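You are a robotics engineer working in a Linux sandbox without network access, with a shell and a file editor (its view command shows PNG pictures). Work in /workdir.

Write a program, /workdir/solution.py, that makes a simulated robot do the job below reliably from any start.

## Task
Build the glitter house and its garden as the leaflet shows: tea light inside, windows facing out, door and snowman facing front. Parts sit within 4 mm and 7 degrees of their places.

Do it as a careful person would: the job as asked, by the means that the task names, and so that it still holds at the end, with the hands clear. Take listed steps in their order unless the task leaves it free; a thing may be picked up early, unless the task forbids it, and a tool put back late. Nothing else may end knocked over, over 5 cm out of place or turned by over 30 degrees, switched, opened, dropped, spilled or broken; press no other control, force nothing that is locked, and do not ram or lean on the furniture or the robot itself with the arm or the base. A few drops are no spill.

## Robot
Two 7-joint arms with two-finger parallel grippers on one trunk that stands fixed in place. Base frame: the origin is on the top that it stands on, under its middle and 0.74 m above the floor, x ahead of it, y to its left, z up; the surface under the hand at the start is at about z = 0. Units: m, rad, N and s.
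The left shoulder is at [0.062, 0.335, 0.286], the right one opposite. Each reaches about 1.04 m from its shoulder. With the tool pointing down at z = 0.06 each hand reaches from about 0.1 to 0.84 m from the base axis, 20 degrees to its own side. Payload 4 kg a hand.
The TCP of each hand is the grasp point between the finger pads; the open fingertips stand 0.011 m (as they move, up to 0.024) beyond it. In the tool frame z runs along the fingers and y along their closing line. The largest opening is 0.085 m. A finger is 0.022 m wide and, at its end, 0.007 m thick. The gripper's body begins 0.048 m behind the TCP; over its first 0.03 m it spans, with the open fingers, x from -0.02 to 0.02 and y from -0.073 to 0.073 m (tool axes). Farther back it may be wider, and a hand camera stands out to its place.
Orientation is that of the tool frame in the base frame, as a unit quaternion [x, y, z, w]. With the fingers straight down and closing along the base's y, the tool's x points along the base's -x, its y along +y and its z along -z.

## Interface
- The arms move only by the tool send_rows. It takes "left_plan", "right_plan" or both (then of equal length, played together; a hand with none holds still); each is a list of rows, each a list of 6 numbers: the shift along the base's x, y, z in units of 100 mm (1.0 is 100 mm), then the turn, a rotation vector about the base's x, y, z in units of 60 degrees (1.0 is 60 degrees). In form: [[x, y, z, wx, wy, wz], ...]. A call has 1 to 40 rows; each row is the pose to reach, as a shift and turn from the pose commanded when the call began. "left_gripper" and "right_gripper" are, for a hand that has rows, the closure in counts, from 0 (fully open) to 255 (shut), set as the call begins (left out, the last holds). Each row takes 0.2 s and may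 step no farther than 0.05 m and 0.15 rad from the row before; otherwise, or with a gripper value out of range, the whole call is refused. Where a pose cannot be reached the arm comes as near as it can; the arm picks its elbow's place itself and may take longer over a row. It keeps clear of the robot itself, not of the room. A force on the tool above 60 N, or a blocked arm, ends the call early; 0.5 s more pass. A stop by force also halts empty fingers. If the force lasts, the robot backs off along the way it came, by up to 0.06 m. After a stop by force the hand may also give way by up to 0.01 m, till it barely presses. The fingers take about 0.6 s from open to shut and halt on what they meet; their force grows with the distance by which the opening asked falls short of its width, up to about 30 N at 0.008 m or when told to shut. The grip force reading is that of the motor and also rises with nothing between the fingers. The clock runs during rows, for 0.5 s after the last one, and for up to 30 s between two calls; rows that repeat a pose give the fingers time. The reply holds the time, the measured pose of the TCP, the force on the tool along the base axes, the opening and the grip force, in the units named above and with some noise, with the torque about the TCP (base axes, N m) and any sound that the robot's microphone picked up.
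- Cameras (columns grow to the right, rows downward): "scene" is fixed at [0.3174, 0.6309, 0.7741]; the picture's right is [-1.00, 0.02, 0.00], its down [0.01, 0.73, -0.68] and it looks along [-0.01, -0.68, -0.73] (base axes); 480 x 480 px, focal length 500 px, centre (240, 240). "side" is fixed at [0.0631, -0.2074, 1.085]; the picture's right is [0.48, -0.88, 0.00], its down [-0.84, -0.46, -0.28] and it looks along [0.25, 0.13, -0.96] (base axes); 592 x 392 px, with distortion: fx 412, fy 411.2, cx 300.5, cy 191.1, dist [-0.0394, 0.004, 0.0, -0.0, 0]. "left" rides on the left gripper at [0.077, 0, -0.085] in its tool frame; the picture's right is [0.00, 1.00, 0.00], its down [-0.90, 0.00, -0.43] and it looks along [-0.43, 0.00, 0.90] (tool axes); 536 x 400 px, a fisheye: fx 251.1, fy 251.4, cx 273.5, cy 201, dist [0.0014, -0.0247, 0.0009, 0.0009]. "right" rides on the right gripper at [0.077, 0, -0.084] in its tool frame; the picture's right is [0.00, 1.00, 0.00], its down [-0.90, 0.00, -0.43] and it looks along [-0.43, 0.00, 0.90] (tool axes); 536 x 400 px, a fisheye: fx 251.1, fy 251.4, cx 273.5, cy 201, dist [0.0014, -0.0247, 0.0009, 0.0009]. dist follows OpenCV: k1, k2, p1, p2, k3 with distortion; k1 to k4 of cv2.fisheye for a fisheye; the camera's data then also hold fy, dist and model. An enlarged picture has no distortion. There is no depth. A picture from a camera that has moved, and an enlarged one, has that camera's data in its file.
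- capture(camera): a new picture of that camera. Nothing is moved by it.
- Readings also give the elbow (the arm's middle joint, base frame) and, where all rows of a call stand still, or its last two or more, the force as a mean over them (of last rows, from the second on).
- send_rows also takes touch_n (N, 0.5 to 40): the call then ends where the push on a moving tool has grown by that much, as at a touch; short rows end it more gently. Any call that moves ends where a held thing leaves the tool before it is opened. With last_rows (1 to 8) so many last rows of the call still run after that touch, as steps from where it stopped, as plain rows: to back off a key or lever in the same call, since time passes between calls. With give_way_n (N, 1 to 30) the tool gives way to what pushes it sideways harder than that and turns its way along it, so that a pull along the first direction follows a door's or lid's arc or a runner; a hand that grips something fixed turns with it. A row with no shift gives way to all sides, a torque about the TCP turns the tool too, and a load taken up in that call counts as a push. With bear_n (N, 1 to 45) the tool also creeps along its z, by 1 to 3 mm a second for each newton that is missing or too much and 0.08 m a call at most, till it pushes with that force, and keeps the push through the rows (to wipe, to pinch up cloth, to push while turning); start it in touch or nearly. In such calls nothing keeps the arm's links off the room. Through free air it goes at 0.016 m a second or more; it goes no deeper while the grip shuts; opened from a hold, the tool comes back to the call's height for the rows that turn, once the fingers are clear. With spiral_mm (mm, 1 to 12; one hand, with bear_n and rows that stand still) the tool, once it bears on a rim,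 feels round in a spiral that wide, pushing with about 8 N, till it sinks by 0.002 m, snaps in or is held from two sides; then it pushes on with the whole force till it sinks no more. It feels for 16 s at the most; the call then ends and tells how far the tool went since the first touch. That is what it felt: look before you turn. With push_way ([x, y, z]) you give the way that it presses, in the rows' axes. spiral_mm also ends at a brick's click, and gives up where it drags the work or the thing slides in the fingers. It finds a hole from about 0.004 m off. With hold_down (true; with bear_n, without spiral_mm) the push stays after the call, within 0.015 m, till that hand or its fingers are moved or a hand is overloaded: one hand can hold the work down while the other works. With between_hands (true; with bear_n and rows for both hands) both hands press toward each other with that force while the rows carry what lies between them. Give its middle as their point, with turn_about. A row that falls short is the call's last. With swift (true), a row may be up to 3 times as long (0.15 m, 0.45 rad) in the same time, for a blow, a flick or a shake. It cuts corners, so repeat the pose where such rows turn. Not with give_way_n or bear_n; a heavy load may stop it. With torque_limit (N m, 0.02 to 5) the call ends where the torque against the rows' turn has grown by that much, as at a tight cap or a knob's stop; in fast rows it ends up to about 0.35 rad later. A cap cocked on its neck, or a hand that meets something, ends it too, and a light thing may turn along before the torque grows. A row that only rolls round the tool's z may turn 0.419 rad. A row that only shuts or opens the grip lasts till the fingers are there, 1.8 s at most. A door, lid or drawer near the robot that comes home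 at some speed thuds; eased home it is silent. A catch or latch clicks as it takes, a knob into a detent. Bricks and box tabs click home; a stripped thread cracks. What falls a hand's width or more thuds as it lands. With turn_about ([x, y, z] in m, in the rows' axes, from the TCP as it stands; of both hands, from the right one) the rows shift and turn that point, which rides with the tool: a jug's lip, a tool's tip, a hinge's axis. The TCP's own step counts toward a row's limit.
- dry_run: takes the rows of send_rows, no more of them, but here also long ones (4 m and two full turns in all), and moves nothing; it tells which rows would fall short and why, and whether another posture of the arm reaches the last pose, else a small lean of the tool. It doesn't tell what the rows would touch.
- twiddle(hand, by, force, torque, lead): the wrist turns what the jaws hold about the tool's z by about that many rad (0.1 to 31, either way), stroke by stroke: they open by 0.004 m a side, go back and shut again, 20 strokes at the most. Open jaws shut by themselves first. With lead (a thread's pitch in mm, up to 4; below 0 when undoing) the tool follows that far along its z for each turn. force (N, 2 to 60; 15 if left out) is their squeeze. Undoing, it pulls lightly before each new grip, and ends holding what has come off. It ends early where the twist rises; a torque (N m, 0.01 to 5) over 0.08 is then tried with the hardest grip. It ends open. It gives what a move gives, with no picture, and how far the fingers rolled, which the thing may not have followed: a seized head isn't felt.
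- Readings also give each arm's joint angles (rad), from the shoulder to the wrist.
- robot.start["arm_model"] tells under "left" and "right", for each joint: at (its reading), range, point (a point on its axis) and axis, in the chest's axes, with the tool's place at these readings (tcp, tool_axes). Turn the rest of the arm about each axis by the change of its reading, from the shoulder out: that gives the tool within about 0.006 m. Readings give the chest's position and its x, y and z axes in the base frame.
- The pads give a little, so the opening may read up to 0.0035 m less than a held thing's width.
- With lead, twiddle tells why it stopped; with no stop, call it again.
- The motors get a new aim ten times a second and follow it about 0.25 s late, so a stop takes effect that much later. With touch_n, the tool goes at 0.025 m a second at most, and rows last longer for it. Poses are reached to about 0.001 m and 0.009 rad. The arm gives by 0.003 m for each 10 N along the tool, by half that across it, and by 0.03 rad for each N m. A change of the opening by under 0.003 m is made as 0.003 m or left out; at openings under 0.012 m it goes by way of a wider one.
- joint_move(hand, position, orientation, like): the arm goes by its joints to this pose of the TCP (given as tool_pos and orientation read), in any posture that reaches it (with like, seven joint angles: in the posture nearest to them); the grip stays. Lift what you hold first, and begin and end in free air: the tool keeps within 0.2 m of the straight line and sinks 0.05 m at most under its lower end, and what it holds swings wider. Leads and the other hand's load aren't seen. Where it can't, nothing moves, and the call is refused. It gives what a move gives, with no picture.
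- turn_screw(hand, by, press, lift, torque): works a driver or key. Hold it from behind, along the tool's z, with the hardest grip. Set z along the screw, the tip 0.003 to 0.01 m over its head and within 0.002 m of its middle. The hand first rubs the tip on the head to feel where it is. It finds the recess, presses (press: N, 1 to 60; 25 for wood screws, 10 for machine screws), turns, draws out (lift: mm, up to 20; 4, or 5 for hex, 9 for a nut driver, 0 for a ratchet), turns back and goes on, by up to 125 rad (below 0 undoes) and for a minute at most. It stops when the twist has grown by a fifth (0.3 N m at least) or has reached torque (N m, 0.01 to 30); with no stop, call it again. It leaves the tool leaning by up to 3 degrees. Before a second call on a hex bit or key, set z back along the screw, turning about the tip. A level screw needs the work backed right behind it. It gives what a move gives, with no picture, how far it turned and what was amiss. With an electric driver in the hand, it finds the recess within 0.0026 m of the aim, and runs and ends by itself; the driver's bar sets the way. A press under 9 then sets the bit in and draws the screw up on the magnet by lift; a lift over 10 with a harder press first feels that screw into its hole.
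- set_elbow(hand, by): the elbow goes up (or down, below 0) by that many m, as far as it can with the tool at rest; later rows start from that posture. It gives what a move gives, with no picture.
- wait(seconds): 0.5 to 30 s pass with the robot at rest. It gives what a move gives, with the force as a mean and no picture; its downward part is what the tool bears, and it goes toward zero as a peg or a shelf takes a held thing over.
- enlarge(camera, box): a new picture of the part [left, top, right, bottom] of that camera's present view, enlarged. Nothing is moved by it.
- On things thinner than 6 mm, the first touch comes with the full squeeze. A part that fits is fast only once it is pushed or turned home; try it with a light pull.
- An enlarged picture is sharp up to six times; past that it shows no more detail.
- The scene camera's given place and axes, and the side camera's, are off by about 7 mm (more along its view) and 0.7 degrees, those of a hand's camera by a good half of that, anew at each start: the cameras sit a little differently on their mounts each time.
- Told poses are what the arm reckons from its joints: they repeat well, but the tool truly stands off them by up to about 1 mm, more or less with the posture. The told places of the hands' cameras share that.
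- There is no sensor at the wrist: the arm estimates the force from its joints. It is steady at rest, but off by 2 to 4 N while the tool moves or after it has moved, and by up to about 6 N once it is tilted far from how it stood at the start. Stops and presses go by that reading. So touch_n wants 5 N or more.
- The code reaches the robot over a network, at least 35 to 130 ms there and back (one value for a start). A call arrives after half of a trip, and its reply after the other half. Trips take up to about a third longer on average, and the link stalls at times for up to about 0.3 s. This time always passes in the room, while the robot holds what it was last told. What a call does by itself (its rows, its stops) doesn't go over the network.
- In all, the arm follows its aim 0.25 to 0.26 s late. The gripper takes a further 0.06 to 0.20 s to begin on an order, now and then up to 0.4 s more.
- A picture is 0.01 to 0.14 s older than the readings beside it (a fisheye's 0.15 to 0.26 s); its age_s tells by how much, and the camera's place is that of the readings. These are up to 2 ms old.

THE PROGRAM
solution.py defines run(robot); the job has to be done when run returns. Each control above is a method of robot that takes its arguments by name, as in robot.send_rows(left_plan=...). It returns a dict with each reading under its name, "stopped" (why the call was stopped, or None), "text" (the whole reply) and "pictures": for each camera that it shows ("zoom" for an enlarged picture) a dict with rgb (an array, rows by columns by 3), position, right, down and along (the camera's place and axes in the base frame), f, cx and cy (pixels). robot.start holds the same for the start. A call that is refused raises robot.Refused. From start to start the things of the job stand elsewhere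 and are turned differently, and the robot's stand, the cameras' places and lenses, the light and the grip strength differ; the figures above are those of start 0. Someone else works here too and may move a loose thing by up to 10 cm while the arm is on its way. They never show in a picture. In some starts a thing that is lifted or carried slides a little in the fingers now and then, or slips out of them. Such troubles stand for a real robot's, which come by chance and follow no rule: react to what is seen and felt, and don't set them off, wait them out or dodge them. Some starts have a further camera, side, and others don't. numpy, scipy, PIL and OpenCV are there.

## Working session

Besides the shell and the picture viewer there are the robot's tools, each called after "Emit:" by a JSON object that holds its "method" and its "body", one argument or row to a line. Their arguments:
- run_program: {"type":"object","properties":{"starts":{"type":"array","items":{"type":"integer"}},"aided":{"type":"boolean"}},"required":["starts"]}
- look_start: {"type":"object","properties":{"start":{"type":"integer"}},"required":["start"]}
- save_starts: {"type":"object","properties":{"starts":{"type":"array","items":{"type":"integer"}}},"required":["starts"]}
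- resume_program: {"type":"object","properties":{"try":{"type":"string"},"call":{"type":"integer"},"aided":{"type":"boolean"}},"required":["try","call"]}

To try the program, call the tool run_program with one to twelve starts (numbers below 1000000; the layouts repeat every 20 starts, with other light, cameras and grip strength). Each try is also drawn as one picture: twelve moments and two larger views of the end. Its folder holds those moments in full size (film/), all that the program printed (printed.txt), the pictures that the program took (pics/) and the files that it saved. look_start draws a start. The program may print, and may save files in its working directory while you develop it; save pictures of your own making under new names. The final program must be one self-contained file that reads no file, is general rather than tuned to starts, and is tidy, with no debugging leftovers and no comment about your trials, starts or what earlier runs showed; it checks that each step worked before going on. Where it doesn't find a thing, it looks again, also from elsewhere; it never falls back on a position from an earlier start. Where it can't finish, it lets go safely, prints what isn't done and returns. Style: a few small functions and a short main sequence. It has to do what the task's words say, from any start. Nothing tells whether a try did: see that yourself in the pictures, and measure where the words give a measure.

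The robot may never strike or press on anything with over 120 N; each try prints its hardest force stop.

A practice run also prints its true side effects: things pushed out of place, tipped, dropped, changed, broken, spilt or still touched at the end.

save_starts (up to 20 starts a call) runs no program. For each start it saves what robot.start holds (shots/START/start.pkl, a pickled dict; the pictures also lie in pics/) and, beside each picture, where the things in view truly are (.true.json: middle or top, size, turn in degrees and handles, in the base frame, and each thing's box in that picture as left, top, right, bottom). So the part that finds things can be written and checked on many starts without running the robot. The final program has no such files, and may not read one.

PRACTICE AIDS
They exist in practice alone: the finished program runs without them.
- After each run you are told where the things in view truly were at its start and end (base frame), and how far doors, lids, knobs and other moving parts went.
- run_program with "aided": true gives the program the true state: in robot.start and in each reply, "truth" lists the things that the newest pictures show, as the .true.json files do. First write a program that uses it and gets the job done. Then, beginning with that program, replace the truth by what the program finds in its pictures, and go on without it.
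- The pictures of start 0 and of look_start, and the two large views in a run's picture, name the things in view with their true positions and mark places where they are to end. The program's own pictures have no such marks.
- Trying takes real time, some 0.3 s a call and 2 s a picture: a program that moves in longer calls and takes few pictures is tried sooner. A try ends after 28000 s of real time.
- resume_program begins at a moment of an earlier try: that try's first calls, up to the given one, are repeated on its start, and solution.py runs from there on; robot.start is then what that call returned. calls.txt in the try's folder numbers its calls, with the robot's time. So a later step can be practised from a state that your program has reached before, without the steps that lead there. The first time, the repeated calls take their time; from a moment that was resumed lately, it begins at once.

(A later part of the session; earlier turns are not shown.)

```bash
cd /workdir; cat src/a_geometry.py src/b_models.py
```

```text
"""Builds the glitter house and its garden in the leaflet's order.

Every thing is modelled as a few convex solids. The hand cameras find the things by matching these models
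to their pictures, and grips and paths are chosen by testing a model of the hand against them.
Lengths are in mm, angles in degrees unless said otherwise, poses are 4 x 4 matrices.
"""
import copy
import heapq
import itertools
from collections import Counter, namedtuple
from functools import lru_cache

import cv2
import numpy as np
from numpy.linalg import inv, norm
from scipy.ndimage import gaussian_filter1d
from scipy.spatial import ConvexHull
from scipy.spatial.transform import Rotation

UP = np.array([0.0, 0.0, 1.0])


class Trouble(Exception):
    """A step did not work out."""


class Stuck(Exception):
    """The job cannot be finished."""


class Lost(Trouble):
    """A thing is not where it was thought to be."""

    def __str__(self):
        return f"the {self.args[0].name} is not seen"


# ---------------------------------------------------------------- geometry

def frame(position, rotation=np.eye(3)):
    T = np.eye(4)
    T[:3, :3], T[:3, 3] = rotation, position
    return T


def pose(x=0, y=0, z=0, yaw=0, pitch=0, roll=0):
    return frame((x, y, z), Rotation.from_euler("ZYX", (yaw, pitch, roll), degrees=True).as_matrix())


def nudge(d):
    """The pose of a shift d[:3] and a rotation vector d[3:]."""
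    return frame(d[:3], cv2.Rodrigues(np.radians(d[3:]))[0])


def shifted(T, by):
    return frame(T[:3, 3] + by, T[:3, :3])


def moved(T, points):
    return points @ T[:3, :3].T + T[:3, 3]


def unit(v):
    return v / (norm(v, axis=-1, keepdims=True) + 1e-12)


def angle(a, b):
    return np.degrees(np.arccos(np.clip(np.sum(a * b, axis=-1), -1, 1)))


def turn_between(A, B):
    return np.degrees(Rotation.from_matrix(A[:3, :3].T @ B[:3, :3]).magnitude())


def yaw_of(T):
    return np.degrees(np.arctan2(T[1, 0], T[0, 0]))


def box(xs, ys, zs):
    return np.array(list(itertools.product(xs, ys, zs)), float)


def plate(outline, ys=(-1.5, 1.5)):
    return np.array([(x, y, z) for x, z in outline for y in ys], float)


def lathe(profile, sides=18, at=(0, 0)):
    turns = np.arange(sides) * 2 * np.pi / sides
    return np.array([(at[0] + r * np.cos(t), at[1] + r * np.sin(t), z) for r, z in profile for t in turns])


def mirrored(points):
    return points * (-1, 1, 1)


def rod(a, b, radius):
    along = unit(np.subtract(b, a))
    side = unit(np.cross(along, (0.31, 0.83, 0.46)))
    ring = lathe([(radius, 0)], 10) @ np.array([side, np.cross(along, side), along])
    return np.vstack([ring + a, ring + b])


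class Solid:
    """A convex body of one colour, as the planes of its faces."""

    def __init__(self, colour, corners):
        self.colour, self.corners, self.hull = colour, corners, ConvexHull(corners)
        _, first = np.unique(np.round(self.hull.equations, 4), axis=0, return_index=True)
        self.planes = self.hull.equations[first]
        self.middle = (corners.min(0) + corners.max(0)) / 2
        self.radius = norm(corners - self.middle, axis=1).max()

    def distance(self, points):
        return (points @ self.planes[:, :3].T + self.planes[:, 3]).max(1)

    def pierce(self, origin, rays):
        """Where rays enter each plane and where they leave it."""
        slope = rays @ self.planes[:, :3].T + 1e-12
        reach = -(self.planes[:, :3] @ origin + self.planes[:, 3]) / slope
        return np.where(slope < 0, reach, -np.inf), np.where(slope > 0, reach, np.inf)

    def edge_points(self, spacing):
        """Rows of: point, direction, and the normals of the two faces that meet there."""
        rows, normals = [], self.hull.equations[:, :3]
        for i, corners in enumerate(self.hull.simplices):
            for k, j in enumerate(self.hull.neighbors[i]):
                a, b = self.corners[np.delete(corners, k)]
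                if j > i and normals[i] @ normals[j] < 0.9999 and norm(b - a) > 0.5:
                    n = max(1, round(norm(b - a) / spacing))
                    rows += [[*(a + (b - a) * (s + 0.5) / n), *unit(b - a), *normals[i], *normals[j]] for s in range(n)]
        return np.array(rows)

    def face_points(self, spacing):
        """Rows of: point and normal, spread evenly over the surface."""
        a, b, c = self.corners[self.hull.simplices].transpose(1, 0, 2)
        area = np.cumsum(norm(np.cross(b - a, c - a), axis=1) / 2)
        k = np.arange(max(1, round(area[-1] / spacing ** 2)))
        face = np.searchsorted(area, (k + 0.5) / len(k) * area[-1])
        u, v = np.sqrt(k * 0.7548777 % 1)[:, None], (k * 0.5698403 % 1)[:, None]
        return np.hstack([(1 - u) * a[face] + u * (1 - v) * b[face] + u * v * c[face], self.hull.equations[face, :3]])


class Shape:
    """Solids that make up one thing, less its hollows, with points on its outer faces and edges."""

    def __init__(self, pieces, spacing=None, hollows=()):
        self.solids, self.hollows = ([Solid(colour, corners) for colour, corners in group] for group in (pieces, hollows))
        self.corners = np.vstack([s.corners for s in self.solids])
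        self.middle = (self.corners.min(0) + self.corners.max(0)) / 2
        self.radius = norm(self.corners - self.middle, axis=1).max()
        if spacing:
            faces = [self.outside(s.face_points(spacing), s, 0.01) for s in self.solids]
            self.faces, self.spacing = np.vstack(faces), spacing
            self.colours = np.concatenate([np.full(len(f), s.colour) for f, s in zip(faces, self.solids)])
            self.edges = np.vstack([self.outside(s.edge_points(spacing / 2), s, -0.2) for s in self.solids])
            self.cloud = np.vstack([self.faces[:, :3], self.edges[::2, :3], self.corners])
            for hollow in self.hollows:
                rim = hollow.edge_points(spacing / 3)
                rim = rim[rim[:, 2] > hollow.corners[:, 2].max() - 0.01]
                walls = np.where(rim[:, 8:9] > 0.99, rim[:, 9:], rim[:, 6:9])
                self.edges = np.vstack([self.edges, np.column_stack([rim[:, :6], np.tile(UP, (len(rim), 1)), -walls])])
            self.outline = self.corners[ConvexHull(self.corners).vertices]

    def outside(self, rows, own, margin):
        for solid in self.solids:
            if solid is not own and len(rows):
                rows = rows[solid.distance(rows[:, :3]) > margin]
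        return rows

    def distance(self, other, T, limit):
        """The distance, up to a limit, to another shape at the pose T."""
        middle, points = moved(T, other.middle), None
        if norm(middle - self.middle) < self.radius + other.radius + limit:
            for solid in self.solids:
                if solid.distance(middle[None])[0] < other.radius + limit:
                    points = moved(T, other.cloud) if points is None else points
                    limit = min(limit, solid.distance(points).min())
        return limit


class Thing:
    """A shape at a pose, T. It moves along with its carrier."""

    rests, freedom, faint = None, (10, 10, 0, 0, 0, 4), False

    def __init__(self, name, shape, T=np.eye(4), carrier=None):
        self.name, self.shape = name, shape
        self.put(T, carrier)

    def put(self, T, carrier=None):
        self.carrier, self.local = carrier, T if carrier is None else inv(carrier.T) @ T

    T = property(lambda self: self.local if self.carrier is None else self.carrier.T @ self.local,
                 lambda self, T: self.put(T, self.carrier))

    def rides_on(self, other):
        return self.carrier is other or isinstance(self.carrier, Thing) and self.carrier.rides_on(other)

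    def pose_on(self, other):
        return self.local if self.carrier is other else self.carrier.pose_on(other) @ self.local

    def middle(self):
        return moved(self.T, self.shape.middle)

    def slots(self):
        """Poses in which something would hold it upright."""
        return []

    def settle(self):
        pass


def cast(origin, rays, things):
    """First hits of unit rays: their distance, colour and normal."""
    reach, colour, normal = np.full(len(rays), np.inf), np.full(len(rays), UNKNOWN), np.zeros((len(rays), 3))

    def passing(o, d, body):
        to = body.middle - o
        return np.flatnonzero(d @ to > np.sqrt(to @ to - body.radius ** 2) if to @ to > body.radius ** 2 else np.ones(len(d)))

    for thing in things:
        R, o, d = thing.T[:3, :3], moved(inv(thing.T), origin), rays @ thing.T[:3, :3]
        near, hits = passing(o, d, thing.shape), np.zeros(len(rays), bool)
        for solid in thing.shape.solids if len(near) else ():
            k = near[passing(o, d[near], solid)]
            if len(k):
                entries, exits = solid.pierce(o, d[k])
                hit = (0 < entries.max(1)) & (entries.max(1) < np.minimum(exits.min(1), reach[k]))
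                k, entries = k[hit], entries[hit]
                hits[k], reach[k], colour[k], normal[k] = True, entries.max(1), solid.colour, solid.planes[entries.argmax(1), :3] @ R.T
        for hollow in thing.shape.hollows if hits.any() else ():
            k = np.flatnonzero(hits)[passing(o, d[hits], hollow)]
            k = k[hollow.distance(o + d[k] * reach[k, None]) < 0.01]
            exits = hollow.pierce(o, d[k])[1]
            reach[k], colour[k], normal[k] = exits.min(1), hollow.colour, -hollow.planes[exits.argmin(1), :3] @ R.T
    return reach, colour, normal

# ---------------------------------------------------------------- the kit

WHITE, CREAM, BEIGE, RED, BRICK, GREEN, TEAL, BLACK, AMBER, ORANGE, BROWN, WOOD, RACK, SLOT, ROBOT, UNKNOWN = range(16)

BASE_TOP, SLOT_FLOOR, RACK_TOP, RACK_SLOT_FLOOR, NOSE_HEIGHT = 20.0, 7.0, 16.5, 6.0, 7.8
BOARDS = ("base", "wall rack", "tree rack")
WALL_SLOTS = [(-50, y, 90.6, 3.6) for y in (92, 40, -20, -75)] + [(62, y, 60.6, 3.6) for y in (40, 92)]
TREE_SLOTS = [(-68, y, 26.6, 3.6) for y in (-85, -29, 27, 83)] + [(88, -75, 10.6, 10.6)]
GABLE = [(-45, 0), (45, 0), (45, 74), (0, 119), (-45, 74)]


def cavities(slots, floor, top, colours):
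    """The chamfers and shafts of slots, which are given by their middles and sizes."""
    def cavity(x, y, dx, dy, *levels):
        return np.vstack([box((x - dx / 2 - wider, x + dx / 2 + wider), (y - dy / 2 - wider, y + dy / 2 + wider), (z,))
                          for wider, z in levels])

    return ([(colours[0], cavity(*slot, (0, top - 1.2), (1.2, top))) for slot in slots]
            + [(colours[1], cavity(*slot, (0, floor), (0, top - 1.2))) for slot in slots])


def rack_shape(slots):
    return Shape([(RACK, box((-110, 110), (-110, 110), (0, RACK_TOP)))], 5, cavities(slots, RACK_SLOT_FLOOR, RACK_TOP, (RACK, BROWN)))


def leaflet_shape():
    return Shape([(CREAM, np.array([(x, y, z) for x in (-212, 212) for y, z in ((0, 0), (148, 257), (200, 0))]))], 10)


def tray_shape():
    sides = [box((-135, 135), (112, 115), (0, 52)), box((132, 135), (-115, 115), (0, 52))]
    return Shape([(CREAM, p) for side in sides for p in (side, side * (-1, -1, 1))]
                 + [(CREAM, box((-132, 132), (-112, 112), (0, 4))), (RED, lathe([(80, 4), (70, 35), (30, 55)], 24))], 8)


def base_shape():
    slots = [(0, -2, 90.6, 3.6), (0, 66, 90.6, 3.6), (-42.5, 32, 3.6, 60.6), (42.5, 32, 3.6, 60.6),
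             (-100, 40, 26.6, 3.6), (-100, 40, 3.6, 26.6), (100, 34, 26.6, 3.6), (100, 34, 3.6, 26.6),
             (-78, -70, 90.6, 3.6), (78, -70, 90.6, 3.6), (-72, -30, 8.6, 8.6), (68, -28, 10.6, 10.6)]
    stones = [(BEIGE, lathe([(8, 20), (8, 20.3)], 10, at)) for at in ((3, -18), (-3, -36), (3, -54), (-3, -72))]
    ring = WHITE, lathe([(23.1, 20), (23.1, 25.8)], 24, (0, 32))
    shape = Shape([(WHITE, box((-140, 140), (-85, 85), (0, BASE_TOP))), ring, *stones], 5,
                  cavities(slots, SLOT_FLOOR, BASE_TOP, (WHITE, SLOT)))
    shape.edges = shape.edges[shape.edges[:, 2] > BASE_TOP - 1.5]  # the sides take on the table's colour, which blurs the lower edges
    return shape


def painted(colour, xs, zs, layer):
    return colour, box(xs, (-1.5 - 0.02 * layer, -1.48 - 0.02 * layer), zs)


def wall_shape(outline, windows, extras=()):
    panes = [painted(colour, (x - 9 + rim, x + 9 - rim), (z - 11 + rim, z + 11 - rim), 1 + rim / 2)
             for x, z in windows for colour, rim in ((CREAM, 0), (AMBER, 2))]
    return Shape([(CREAM, plate(outline, (-1.48, 1.48))), (RED, plate(outline, (-1.5, -1.48))), (BEIGE, plate(outline, (1.48, 1.5))),
                  *panes, *extras], 3)


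def door_wall_shape():
    door = [painted(CREAM, (-12, 12), (13, 55), 1), painted(GREEN, (-10, 10), (15, 53), 2)]
    canopy = WHITE, box((-15, 15), (-9.5, -1.5), (57, 60))
    return wall_shape(GABLE, [(-29.5, 42), (29.5, 42), (0, 86)], [*door, canopy])


def tree_shape(colour, slot_from_top):
    tiers = [(0, 13, 22, 13), (22, 29, 48, 17), (48, 24, 51.7, 22.3), (51.7, 22.3, 74, 12), (74, 18, 102, 5.5)]
    pieces = []
    for z0, w0, z1, w1 in tiers:
        if (z0 > 50) == slot_from_top:
            half = plate([(1.8, z0), (w0, z0), (w1, z1), (1.8, z1)])
            pieces += [half, mirrored(half)]
        else:
            pieces.append(plate([(-w0, z0), (w0, z0), (w1, z1), (-w1, z1)]))
    return Shape([(colour, p) for p in pieces], 3)


def fence_shape():
    pickets = [plate([(x - 4, 18), (x + 4, 18), (x + 4, 42.8), (x, 47.8), (x - 4, 42.8)]) for x in np.linspace(-41, 41, 7)]
    rails = [box((-45, 45), (-1.5, 1.5), zs) for zs in ((0, 18), (31, 37))]
    return Shape([(BROWN, p) for p in pickets + rails], 3)


def roof_shape():
    slope = plate([(0, 51.5), (51.5, 0), (52, 0), (52, 4), (0, 56)], (-44, 44))
    ribs = [plate([(0, 45.5), (45.5, 0), (51.5, 0), (0, 51.5)], ys) for ys in ((-42, -39), (39, 42))]
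    halves = [(WHITE, p) for half in [slope] + ribs for p in (half, mirrored(half))]
    return Shape(halves + [(BRICK, plate([(12, 44), (30, 26), (30, 78), (12, 78)], (-1, 17))),
                           (WHITE, box((11.2, 30.8), (-1.8, 17.8), (78, 80.6)))], 3)


def lamp_shape():
    def square(*levels):
        return np.vstack([box((-h, h), (-h, h), (z,)) for h, z in levels])
    return Shape([(BLACK, square((4.8, 0), (4.8, 26))), (BLACK, lathe([(2.8, 26), (2.8, 66.7)], 12)),
                  (AMBER, square((7.8, 66.7), (7.8, 84))), (BLACK, square((9.8, 84), (1.6, 93.2)))], 2)


def tea_light_shape():
    return Shape([(CREAM, lathe([(18.3, 0), (19, 0.7), (19, 17.3), (18.3, 18)], 24)),
                  (AMBER, lathe([(2.5, 18), (4.5, 23), (3.8, 29), (1, 37)], 10))], 2)


def body_shape():
    return Shape([(WOOD, lathe([(3, 0), (4, 1), (4, 12.5)], 12)), (WOOD, lathe([(2.5, 40), (2.5, 47), (1.6, 49)], 12)),
                  (CREAM, lathe([(9.5, 12.5), (13.8, 17.5), (15, 25.3), (13.8, 31.5), (9.2, 37.7)])),
                  (RED, lathe([(10.3, 37.7), (9.5, 40)]))], 1.6)


def head_shape():
    return Shape([(CREAM, lathe([(7, 0), (10, 3.5), (11, 8.8), (10.3, 13.3), (7.5, 17)])),
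                  (BLACK, lathe([(12, 17), (12, 18.5)])), (BLACK, lathe([(7.5, 18.5), (7.5, 29.8)])),
                  (ORANGE, moved(pose(z=NOSE_HEIGHT, roll=90), lathe([(2, 10.3), (0.2, 17.3)], 8)))], 1.4)


Grip = namedtuple("Grip", "T width cost dip", defaults=[0])
DIP = 1.3  # how much farther than planned the hand goes in, to be sure of a thin edge


def fingertip(gap):
    """How far the fingers reach beyond the TCP."""
    return 24.5 - 57.15 + np.sqrt(57.15 ** 2 - (gap / 2 - 6) ** 2)


def pinches(width, lowest, across=(0,), leans=range(-45, 46, 15), spins=(0,), at=(0, 0), cost=0):
    """Poses of the hand on an upright part, with the pads reaching down to the lowest level."""
    grips = []
    for x, lean, spin, flip in itertools.product(across, leans, spins, (0, 180)):
        pad = pose(x, 0, lowest + 11 * (abs(np.sin(np.radians(lean))) + np.cos(np.radians(lean))), pitch=180 + lean)
        hand = pose(*at, yaw=spin) @ pad @ pose(z=11 - fingertip(width), yaw=flip)
        grips.append(Grip(hand, width, cost + (lean / 15) ** 2 + abs(x) / 6))
    return grips


def edge_pinches(width, middle, closing, depth=1.5, sides=(0, 180)):
    """Poses of the hand on a part that lies on its face, with the fingertips down to a depth past its middle plane."""
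    return [Grip(pose(yaw=side) @ pose(*middle, roll=-90) @ pose(z=depth - DIP - fingertip(width), yaw=closing + flip), width, 0, DIP)
            for side in sides for flip in (0, 180)]


def waist_pinches(width, levels, depth):
    """Poses of the hand all round a part that rolls, with the fingertips down to a depth past its axis."""
    return [Grip(pose(z=level, yaw=spin, pitch=lean) @ pose(z=depth - fingertip(width), yaw=flip), width, 2 + k + abs(spin) / 5)
            for k, level in enumerate(levels)
            for lean, spin, flip in itertools.product(range(0, 360, 15), (0, -20, 20, -35, 35), (0, 180))]


def chance_pinches(part):
    """Poses of the hand, from about above, on any two opposite faces or corners of a part as it lies."""
    rng, shape, down, grips = np.random.default_rng(0), part.shape, -part.T[2, :3], []
    for k in range(6000):
        point = shape.cloud[rng.integers(len(shape.cloud))]
        closing = np.eye(3)[k % 3] if k % 2 else shape.faces[rng.integers(len(shape.faces)), 3:]
        along, lean, depth = unit(down - closing * (down @ closing)), rng.choice([0, 0, -20, 20, -40, 40]), rng.choice([1.5, 3, 6, 12])
        if abs(down @ closing) > 0.6:
            continue
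        tips = frame(point, np.column_stack([np.cross(closing, along), closing, along])) @ pose(pitch=lean) @ pose(z=depth)
        points = moved(inv(tips), shape.cloud)
        between, inner = (points[(np.abs(points[:, 0]) < 11 - rim) & (points[:, 2] < -0.8 * rim)] for rim in (0, 3))
        if not len(inner) or not 2.5 < np.ptp(between[:, 1]) < min(np.ptp(inner[:, 1]) + 1, OPEN - PLAY):
            continue
        low, high = between[:, 1].min(), between[:, 1].max()
        first, second = (between[np.abs(between[:, 1] - side) < 0.6].mean(0) for side in (low, high))
        if angle(unit(second - first), (0, 1, 0)) < 15 or high - low < 5:
            width, lever = round(high - low), norm((moved(inv(tips), shape.middle) - first)[::2])
            grips += [Grip(inv(part.level()) @ tips @ pose(0, (low + high) / 2, -fingertip(width) - DIP, flip), width,
                           10 + lever / 3 + abs(lean) / 10 + 30 / (1 - first[2]), DIP) for flip in (0, 180)]
    return grips[:1200]


def circling(rim):
    """A way down past a rim at some height over the seat, in narrowing circles, so that the part finds its slot."""
    return [pose(z=rim + 0.8 - 3.6 * share, yaw=60 * k) @ pose(2 - 1.1 * share, yaw=-60 * k)
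            for k, share in enumerate(np.linspace(0, 1, 24))]


def hooking():
    """The roof's way down: its back rib first draws the back gable upright, as the gables may lean apart."""
    return [pose(0, y, 50 + z, roll=roll) @ pose(z=-50) for y, z, roll in ((3.5, 12, -5), (3.5, 4, -5), (-2.5, 4, -5), (-2.5, 1, 0))]


class Part(Thing):
    """A piece of the kit: where it sits on its support, by which turns it may sit there, and how it can be gripped.

    rests lists how it may lie about: the tilt of its axis, and by how much it may be rolled about that.
    Spare grips serve only to pick it up, to be gripped anew.
    squeeze is how far the fingers are asked to shut beyond its width: little for what a hard grip would crush.
    """

    def __init__(self, name, shape, support, seat, grips, turns=(0,), rests=((90, 0), (-90, 0), (0, 0)), rack=None, slot=np.eye(4)):
        super().__init__(name, shape, slot, rack)
        self.support, self.seats, self.grips, self.rests = support, [seat @ pose(yaw=turn) for turn in turns], grips, rests
        self.round, self.rack, self.rack_slots = len(turns) > 4, rack, [slot, slot @ pose(yaw=180)] * bool(rack)
        self.rolls, self.spare_grips, self.squeeze, self.watched_from = rests[1][0] in range(80, 91), [], np.inf, []
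        self.freedom, self.pauses, self.way_in, self.slack = (4, 4, 4, 5, 5, 0 if self.rolls else 6), [18], circling(13), (4.5, 7)

    def slots(self):
        """Its poses in all places that take it; a part with a long foot may also have tipped over the end of its slot."""
        places = [self.rack.T @ slot for slot in self.rack_slots] + [self.support.T @ seat for seat in self.seats]
        foot = self.shape.outline[self.shape.outline[:, 2] < 0.1, 0].max()
        tipped = [pose(way * (foot - 12 * np.tan(np.radians(tilt))), pitch=way * tilt) @ pose(-way * foot)
                  for way in (1, -1) for tilt in range(8, 64, 3) if self.rack and foot > 20]
        return places + [place @ tip for place in places for tip in tipped]

    def level(self):
        """The turn about its own axis that makes a grip close level on a round part, however it lies."""
        return pose(yaw=np.degrees(np.arctan2(self.T[2, 1], self.T[2, 0])) * self.rolls)

    def straightened(self):
        """Its pose, less a slight lean: gripped at that lean, it would jam in its slot."""
        return pose(*self.T[:3, 3], yaw_of(self.T)) if angle(self.T[:3, 2], UP) < 4 else self.T

    def sits_in(self, support, seat):
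        goal = support.T @ seat
        turn = angle(self.T[:3, 2], goal[:3, 2]) if self.round else turn_between(self.T, goal)
        return norm(self.middle() - moved(goal, self.shape.middle)) < self.slack[0] and turn < self.slack[1]

    def settle(self):
        """Lets it ride on what it now sits in, and tells whether that is its support."""
        places = [(self.support, seat) for seat in self.seats] + [(self.rack, slot) for slot in self.rack_slots]
        self.carrier, self.local = next((place for place in places if self.sits_in(*place)), (None, self.T))
        return self.carrier is self.support


def kit(base, wall_rack, tree_rack):
    """The parts in the leaflet's order."""
    hands, around, one_way = ("left", "right"), range(0, 360, 30), range(0, 61, 15)
    side, along_fence = [(-30, 0), (30, 0), (30, 72), (-30, 72)], (0, -14, 14, -27, 27, -36, 36)

    def racked(name, shape, seat, grips, rack, slot, turns=(0,), support=base):
        return Part(name, shape, support, seat, grips, turns, rack=rack, slot=pose(*slot[:2], RACK_SLOT_FLOOR))

    def slot(x, y, yaw=0):
        return pose(x, y, SLOT_FLOOR, yaw)

    light = Part("tea light", tea_light_shape(), base, pose(0, 32, BASE_TOP),
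                 pinches(38, 8.5, (0, 4), one_way, around), around, [(0, 0), (90, 0), (133, 0)])
    gables = [racked("back wall", wall_shape(GABLE, [(-20, 45), (20, 45)]), slot(0, 66, 180), pinches(3, 78),
                     wall_rack, WALL_SLOTS[0]),
              racked("door wall", door_wall_shape(), slot(0, -2), pinches(3, 78), wall_rack, WALL_SLOTS[1])]
    sides = [racked(f"{name} wall", wall_shape(side, [(-14, 45), (14, 45)]), slot(42.5 * sign, 32, 90 * sign),
                    pinches(3, 40, (0, -7, 7)) + pinches(3, 52, (0, -7, 7), cost=6), wall_rack, place)
             for name, sign, place in zip(hands, (-1, 1), WALL_SLOTS[4:])]
    roof = Part("roof", roof_shape(), base, pose(0, 32, 74.5),
                pinches(20, 52, at=(21, 8)) + pinches(20, 60, spins=(0, 90), at=(21, 8), cost=4),
                rests=[(0, 0), (11, 180), (90, 0), (-90, 0), (105, 180), (130, 180)])
    greens = [racked(f"{name} green tree half", tree_shape(GREEN, True), slot(*at), pinches(3, 62), tree_rack, place, (0, 180))
              for name, at, place in zip(hands, ((-100, 40), (100, 34)), TREE_SLOTS)]
    teals = [racked(f"{name} teal tree half", tree_shape(TEAL, False), np.eye(4), pinches(3, 68, (-16.5, 16.5)), tree_rack, place,
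                    (90, -90), green) for name, green, place in zip(hands, greens, TREE_SLOTS[2:])]
    lamp = racked("street lamp", lamp_shape(), slot(68, -28), pinches(20, 58, spins=(0, 90)) + pinches(20, 68, spins=(0, 90), cost=6),
                  tree_rack, TREE_SLOTS[4], (0, 180, 90, -90))
    body = Part("snowman body", body_shape(), base, pose(-72, -30, 8.5),
                pinches(30, 16, (0, 4), one_way, around), around, [(0, 0), (90, 0), (59, 0), (115, 0)])
    head = Part("snowman head", head_shape(), body, pose(z=40), pinches(23, 4, (0, 3, 6), one_way, around)
                + pinches(15, 20, (0, 3), one_way, around, cost=4) + pinches(15, 20, (6,), one_way, around, cost=15),
                rests=[(0, 0), (85, 180)])
    fences = [racked(f"{name} fence", fence_shape(), slot(x, -70), pinches(3, 19, along_fence), wall_rack, place, (0, 180))
              for name, x, place in zip(hands, (-78, 78), WALL_SLOTS[2:])]
    gables[0].spare_grips = edge_pinches(72, (16, 0, 94), 112.5) + edge_pinches(72, (-16, 0, 94), 67.5)  # from a side to the far slope
    gables[1].spare_grips = gables[0].spare_grips + edge_pinches(30, (0, 0, 58.5), 90, -1.5, [0])
    lamp.spare_grips = edge_pinches(10, (0, 0, 12), 90, 4, range(0, 360, 90))
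    roof.spare_grips = [grip._replace(T=pose(yaw=side) @ pose(36, 0, 17.8, 0, 135) @ pose(yaw=90) @ grip.T)
                        for side in (0, 180) for grip in pinches(3, 0, (0, -20, 20))]
    light.way_in, body.way_in, head.way_in, roof.way_in, roof.slack = circling(5.8), circling(11.5), [], hooking(), (3.5, 3)
    light.spare_grips, body.spare_grips = waist_pinches(38, (9, 3, 15), 7), waist_pinches(30, (25,), 8)
    head.spare_grips = waist_pinches(22, (8.8,), 6)
    light.squeeze = 5.5
    for wall in sides:
        wall.spare_grips = edge_pinches(60, (0, 0, 14), 90)
    for half in greens + teals:
        half.spare_grips = edge_pinches(26, (0, 0, 9), 90)
    for teal in teals:
        teal.pauses = [56, 18]
    for fence in fences:
        fence.spare_grips = [grip for x in (-34, -20.5, 20.5, 34) for grip in edge_pinches(46, (x, 0, 23), 0)]
        fence.rack_slots += [slot for gable in gables for slot in gable.rack_slots]
    return [light, *gables, *sides, roof, *greens, *teals, lamp, body, head, *fences]
```

```bash
cd /workdir; cat src/d_robot.py src/e_routes.py
```

```text
# ---------------------------------------------------------------- the robot

DOWN = pose(pitch=180)
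UPPER_ARM, FOREARM, WRIST, OPEN = 420.0, 314.0, 310.0, 85.6
ELBOW_UP = [-0.17, 0.2, 0, 1.55, 0, 1.4, -1.4]  # joint angles, rad


@lru_cache(None)
def hand_shape(gap):
    inner, tip, knuckle = gap / 2, fingertip(gap), 62 + gap * 0.155

    def level(z, half_width, y0, y1):
        return box((-half_width, half_width), (y0, y1), (z,))

    finger = [np.vstack([level(tip, 11, inner, inner + 7), level(tip - 6.5, 11.5, inner, inner + 12.5),
                         level(tip - 39, 12.5, inner, inner + 12.5)]),
              np.vstack([level(tip - 39, 19, inner + 1, inner + 18), level(tip - 46, 19, inner, inner + 31), level(-60, 19, 5, 25)]),
              np.vstack([level(tip - 46, 14, inner + 10, inner + 31), level(gap * 0.3 - 60, 14, knuckle - 15, knuckle),
                         level(-92, 14, 20, knuckle), level(-110, 14, 20, 40)])]
    body = [np.vstack([level(-48, 19, -20, 20), level(-97, 32, -38, 38)]), lathe([(39, -97), (39, -135), (47, -160), (47, -350)], 12),
            box((-56, -30), (-16, 16), (-121, -82)), box((30, 88), (-15, 15), (-125, -89)), box((30, 82), (-46, 46), (-172, -133))]
    return Shape([(ROBOT, p) for p in finger + [f * (1, -1, 1) for f in finger] + body], 14)


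def pads_shape(gap):
    """The finger pads as their own camera sees them."""
    tip = fingertip(gap)
    pad = np.array([(x, y, z) for x, y in ((-11, 0), (9, 0), (11, 1.2), (11, 7.5), (-11, 7.5)) for z in (-37.5, 0)])
    finger = [(BLACK, pad), (ROBOT, box((-12, 12), (7, 14), (-45, -5))), (ROBOT, box((-19, 19), (-1, 20), (-70, -35)))]
    return Shape([(colour, (p + (0, gap / 2, tip)) * (1, side, 1)) for colour, p in finger for side in (1, -1)], 1.5)


@lru_cache(None)
def trunk():
    columns = [lathe([(48, 0), (48, 200), (55, 290), (40, 345)], 16, (60, y)) for y in (-331, 331)]
    mast = [lathe([(45, 0), (45, 90)], 12), box((-130, 60), (-28, 28), (90, 135)), box((-130, 25), (-22, 22), (135, 700))]
    return [Thing("trunk", Shape([(ROBOT, p)], 5)) for p in columns + mast]


def tool_pose(x, y, z, yaw, pitch):
    """At yaw 0 the hand's camera looks away from the robot; pitch lifts its gaze."""
    return pose(x, y, z, yaw, -pitch) @ DOWN


class Arm:
    """One arm with its gripper and camera."""

    def __init__(self, robot, side):
        self.robot, self.side, self.sign = robot, side, 1 if side == "left" else -1
        self.shoulder = np.add(robot.start["chest position"], robot.start["arm_model"][side]["point"][1]) * 1000
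        self.read(robot.start)
        self.lens = robot.start["pictures"][side]
        self.mount = inv(self.T) @ camera_pose(self.lens)
        self.correction, self.white, self.width = np.eye(4), np.full(3, 200.0), OPEN
        self.home = tool_pose(450, 400 * self.sign, 330, -90 * self.sign, 0)

    def read(self, reply):
        position, turn, gap, elbow = (np.array(reply[f"{self.side}_{k}"]) for k in ("tool_pos", "orientation", "finger_gap", "elbow"))
        self.T = frame(position * 1000, Rotation.from_quat(turn).as_matrix())
        self.gap, self.elbow = float(np.clip(gap * 1000, 0, OPEN)), elbow * 1000
        return reply["stopped"]

    def call(self, control, **arguments):
        try:
            return getattr(self.robot, control)(**arguments)
        except self.robot.Refused as refusal:
            raise Trouble(f"{control} was refused: {refusal}") from refusal

    def links(self, T, elbow):
        return Shape([(ROBOT, rod(moved(T, -WRIST * UP), elbow, 48)), (ROBOT, rod(elbow, self.shoulder, 55))], 30)

    def parts(self):
        return [Thing("hand", hand_shape(round(self.gap)), self.T), Thing("links", self.links(self.T, self.elbow))]

    def waypoint(self, T):
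        """Position, lean and yaw of a pose, and the twist of the wrist there. The yaw never wraps within the wrist's range."""
        lean = unit(np.cross(-UP, T[:3, 2]))[:2] * angle(-UP, T[:3, 2])
        x, y, _ = T[:3, 1] @ nudge(np.r_[0, 0, 0, lean, 0])[:3, :3]
        ahead, left, _ = moved(T, -WRIST * UP) - self.shoulder
        neutral = np.degrees(np.arctan2(left, ahead)) + 180
        twist = (np.degrees(np.arctan2(-x, y)) - neutral + 180) % 360 - 180
        return np.r_[T[:3, 3], lean, neutral + twist], twist

    def raised_elbow(self, T):
        to_wrist = moved(T, -WRIST * UP) - self.shoulder
        along = min(UPPER_ARM, (UPPER_ARM ** 2 - FOREARM ** 2 + to_wrist @ to_wrist) / (2 * norm(to_wrist)))
        up = unit(UP - unit(to_wrist) * unit(to_wrist)[2])
        return self.shoulder + unit(to_wrist) * along + up * np.sqrt(max(0, UPPER_ARM ** 2 - along ** 2))

    def strain(self, T):
        """How near a pose is to the limits of the arm, which lie at 1."""
        wrist = moved(T, -WRIST * UP)
        bend = angle(unit(wrist - self.raised_elbow(T)), T[:3, 2])
        return max(abs(self.waypoint(T)[1]) / 155, bend / 112, abs(norm(wrist - self.shoulder) - 480) / 228)

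    def effort(self, T):
        strain = self.strain(T)
        return (max(0, strain - 0.6) * 12) ** 2 + norm(T[:2, 3] - self.home[:2, 3]) / 150 if strain < 1 else np.inf

    def line(self, start, goal, step=46):
        """Poses from start (left out) to goal, a row apart."""
        a, b = self.waypoint(start)[0], self.waypoint(goal)[0]
        count = int(max(norm((b - a)[:3]) / step, (1.6 * norm((b - a)[3:5]) + abs(b - a)[5]) / 8.2)) + 1
        return [nudge(np.r_[w[:5], 0]) @ pose(yaw=w[5]) @ DOWN for w in np.linspace(a, b, count + 1)[1:]]

    def rows(self, poses):
        rows, turn = [], np.zeros(3)
        for T in poses:
            short = Rotation.from_matrix(T[:3, :3] @ self.T[:3, :3].T).as_rotvec()
            turn = min(short, short - 2 * np.pi * unit(short), key=lambda way: norm(way - turn))
            rows.append([*((T[:3, 3] - self.T[:3, 3]) / 100).tolist(), *(turn * 3 / np.pi).tolist()])
        return rows

    def reaches(self, poses):
        rows = self.rows(poses)[::-1][::len(poses) // 40 + 1][::-1]
        try:
            return "fall short" not in self.call("dry_run", **{f"{self.side}_plan": rows})["text"]
        except Trouble:
            return False

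    def follow(self, poses, gap=None, **options):
        """Moves through the poses and rests at the last. Returns why it stopped early, if it did."""
        poses = [*poses, poses[-1]]
        if gap is not None:
            options[f"{self.side}_gripper"] = int(np.clip(round(255 * (1 - gap / OPEN)), 0, 255))
        while poses:
            count = next((k for k, T in enumerate(poses) if k == 40 or turn_between(self.T, T) > 170), len(poses))
            stopped = self.read(self.call("send_rows", **{f"{self.side}_plan": self.rows(poses[:count])}, **options))
            if stopped:
                return stopped
            if norm(self.T[:3, 3] - poses[count - 1][:3, 3]) > 8 or turn_between(self.T, poses[count - 1]) > 4:
                return "the arm fell short"
            poses = poses[count:]
        return None

    def go(self, poses, gap=None):
        stopped = self.follow(poses, gap)
        if stopped:
            raise Trouble(stopped)

    def glide(self, goal, step=12):
        self.go(self.line(self.T, goal, step))

    def fingers(self, gap):
        self.go([self.T] * 3, gap)

    def holds(self, part):
        """Shuts the fingers as hard as the part can bear, and tells whether they halt on it."""
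        asked = max(0, self.width - part.squeeze)
        self.follow([self.T] * 3, asked)
        return self.gap > asked + 1.2

    def reset_posture(self):
        position, turn = self.home[:3, 3] / 1000, Rotation.from_matrix(self.home[:3, :3]).as_quat()
        self.read(self.call("joint_move", hand=self.side, position=position.tolist(), orientation=turn.tolist(), like=ELBOW_UP))

    def camera(self):
        return self.T @ self.mount

    def picture(self, point, radius):
        """An enlarged picture of what lies within the radius of a point."""
        x, y, z = moved(inv(self.camera()), point)
        half = np.clip(np.arctan2(radius, norm((x, y, z))) * self.lens["f"], 16, 130)
        centre = unit(np.array([x, y])) * np.arctan2(np.hypot(x, y), z) * self.lens["f"] + (self.lens["cx"], self.lens["cy"])
        centre = np.clip(centre, half, np.array(self.lens["rgb"].shape[1::-1]) - half)
        return self.call("enlarge", camera=self.side, box=[int(v) for v in (*centre - half, *centre + half)])["pictures"]["zoom"]

    def locate_camera(self):
        """Finds where the camera truly sits on the hand, by the open fingers."""
        view, pads = View(self.picture(self.T[:3, 3], 50), self), Thing("pads", pads_shape(self.gap), self.T)
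        balance_white(self, [view])
        refine([view], [(pads, np.zeros(6))], [], (12, 8, 4, 2, 1, 0.6), [([view], (6, 6, 6, 0, 0, 0))])
        self.correction = inv(view.told) @ view.local


# ---------------------------------------------------------------- finding ways

CRUISE, MARGIN, BACK_OFF = 175.0, 20.0, 60.0
SAG = 35.0  # room left under a load, which may slide or swing down between the pads


def best_first(options, *penalties):
    """The options, given as (cost, option), by rising cost; the slow penalties are added only where they matter."""
    queue = sorted((cost, k, 0, option) for k, (cost, option) in enumerate(options))
    while queue and queue[0][0] < np.inf:
        cost, k, stage, option = heapq.heappop(queue)
        if stage == len(penalties):
            yield option
        else:
            heapq.heappush(queue, (cost + penalties[stage](option), k, stage + 1, option))


class Hand:
    """An arm's hand at some opening, with what it holds (a shape and its pose in the hand), among obstacles."""

    def __init__(self, arm, gap, obstacles, load=None):
        self.arm, self.obstacles = arm, [(t.shape, inv(t.T)) for t in obstacles]
        self.bodies = [(hand_shape(round(gap)), np.eye(4))] + [load] * bool(load)

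    def clearance(self, T, limit=MARGIN):
        limit = min(limit, self.lowest(T))
        for (body, local), (shape, back) in itertools.product(self.bodies, self.obstacles):
            there, small = back @ T @ local, shape.radius < min(100, body.radius)
            limit = body.distance(shape, inv(there), limit) if small else shape.distance(body, there, limit)
        return limit

    def lowest(self, T):
        return min(moved(T @ local, body.outline)[:, 2].min() for body, local in self.bodies)

    def passes(self, poses, margin):
        return all(self.arm.strain(T) < 1.05 for T in poses) and all(self.clearance(T, margin) >= margin for T in poses)

    def ways_out(self, T, height=CRUISE):
        """Poses at a height that can be reached straight from T, without coming closer to anything."""
        rise, margin = height - self.lowest(T), min(8, self.clearance(T) - 0.7)
        if rise < 1:
            yield T
            return
        back = -T[:3, 2]
        for way in (back, UP, back + UP, *(2 * UP + pose(yaw=yaw)[:3, 0] for yaw in range(0, 360, 45))):
            goal = shifted(T, way / max(way[2], 0.4) * rise)
            if self.passes(self.arm.line(T, goal, 10), margin):
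                yield goal

    def retreat(self, T):
        """The direction in which to back away from T."""
        way = (next(self.ways_out(T), shifted(T, UP)) - T)[:3, 3]
        return unit(way) if way.any() else -T[:3, 2]

    def low_routes(self, start, goal):
        """Straight ways across for a load, no higher than it needs."""
        line = self.arm.line
        for height in range(65, 206, 35):
            a, b = (next(self.ways_out(T, height), None) for T in (start, goal))
            if a is not None and b is not None:
                across = line(a, b, 25)
                if self.passes([a, *across], MARGIN) and self.passes([shifted(T, -SAG * UP) for T in (a, *across)], 10):
                    yield line(start, a, 22) + across + line(b, goal, 22)

    def routes(self, start, goal):
        """Ways from start to goal: out of the tight place, across, and in."""
        if len(self.bodies) > 1:
            yield from self.low_routes(start, goal)
        rng, line = np.random.default_rng(0), self.arm.line
        outs, ins = (list(itertools.islice(self.ways_out(T), 2)) for T in (start, goal))
        for attempt in range(40 * bool(outs and ins)):
            a, b = outs[attempt // 2 % len(outs)], ins[attempt % len(ins)]
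            across = line(a, b)
            if attempt >= 4:
                via = shifted(across[rng.integers(len(across))], rng.uniform((-60, -120, 0), (160, 120, 100)))
                across = line(a, via) + line(via, b)
            if self.passes([a, *across], min(self.clearance(a), self.clearance(b)) - 1):
                yield line(start, a, 22) + across + line(b, goal, 22)

    def approach(self, T):
        """A route to where the hand stands back from T, or None."""
        if next(self.ways_out(T), None) is None:
            return None
        return next(self.routes(self.arm.T, shifted(T, self.retreat(T) * BACK_OFF)), None)
```

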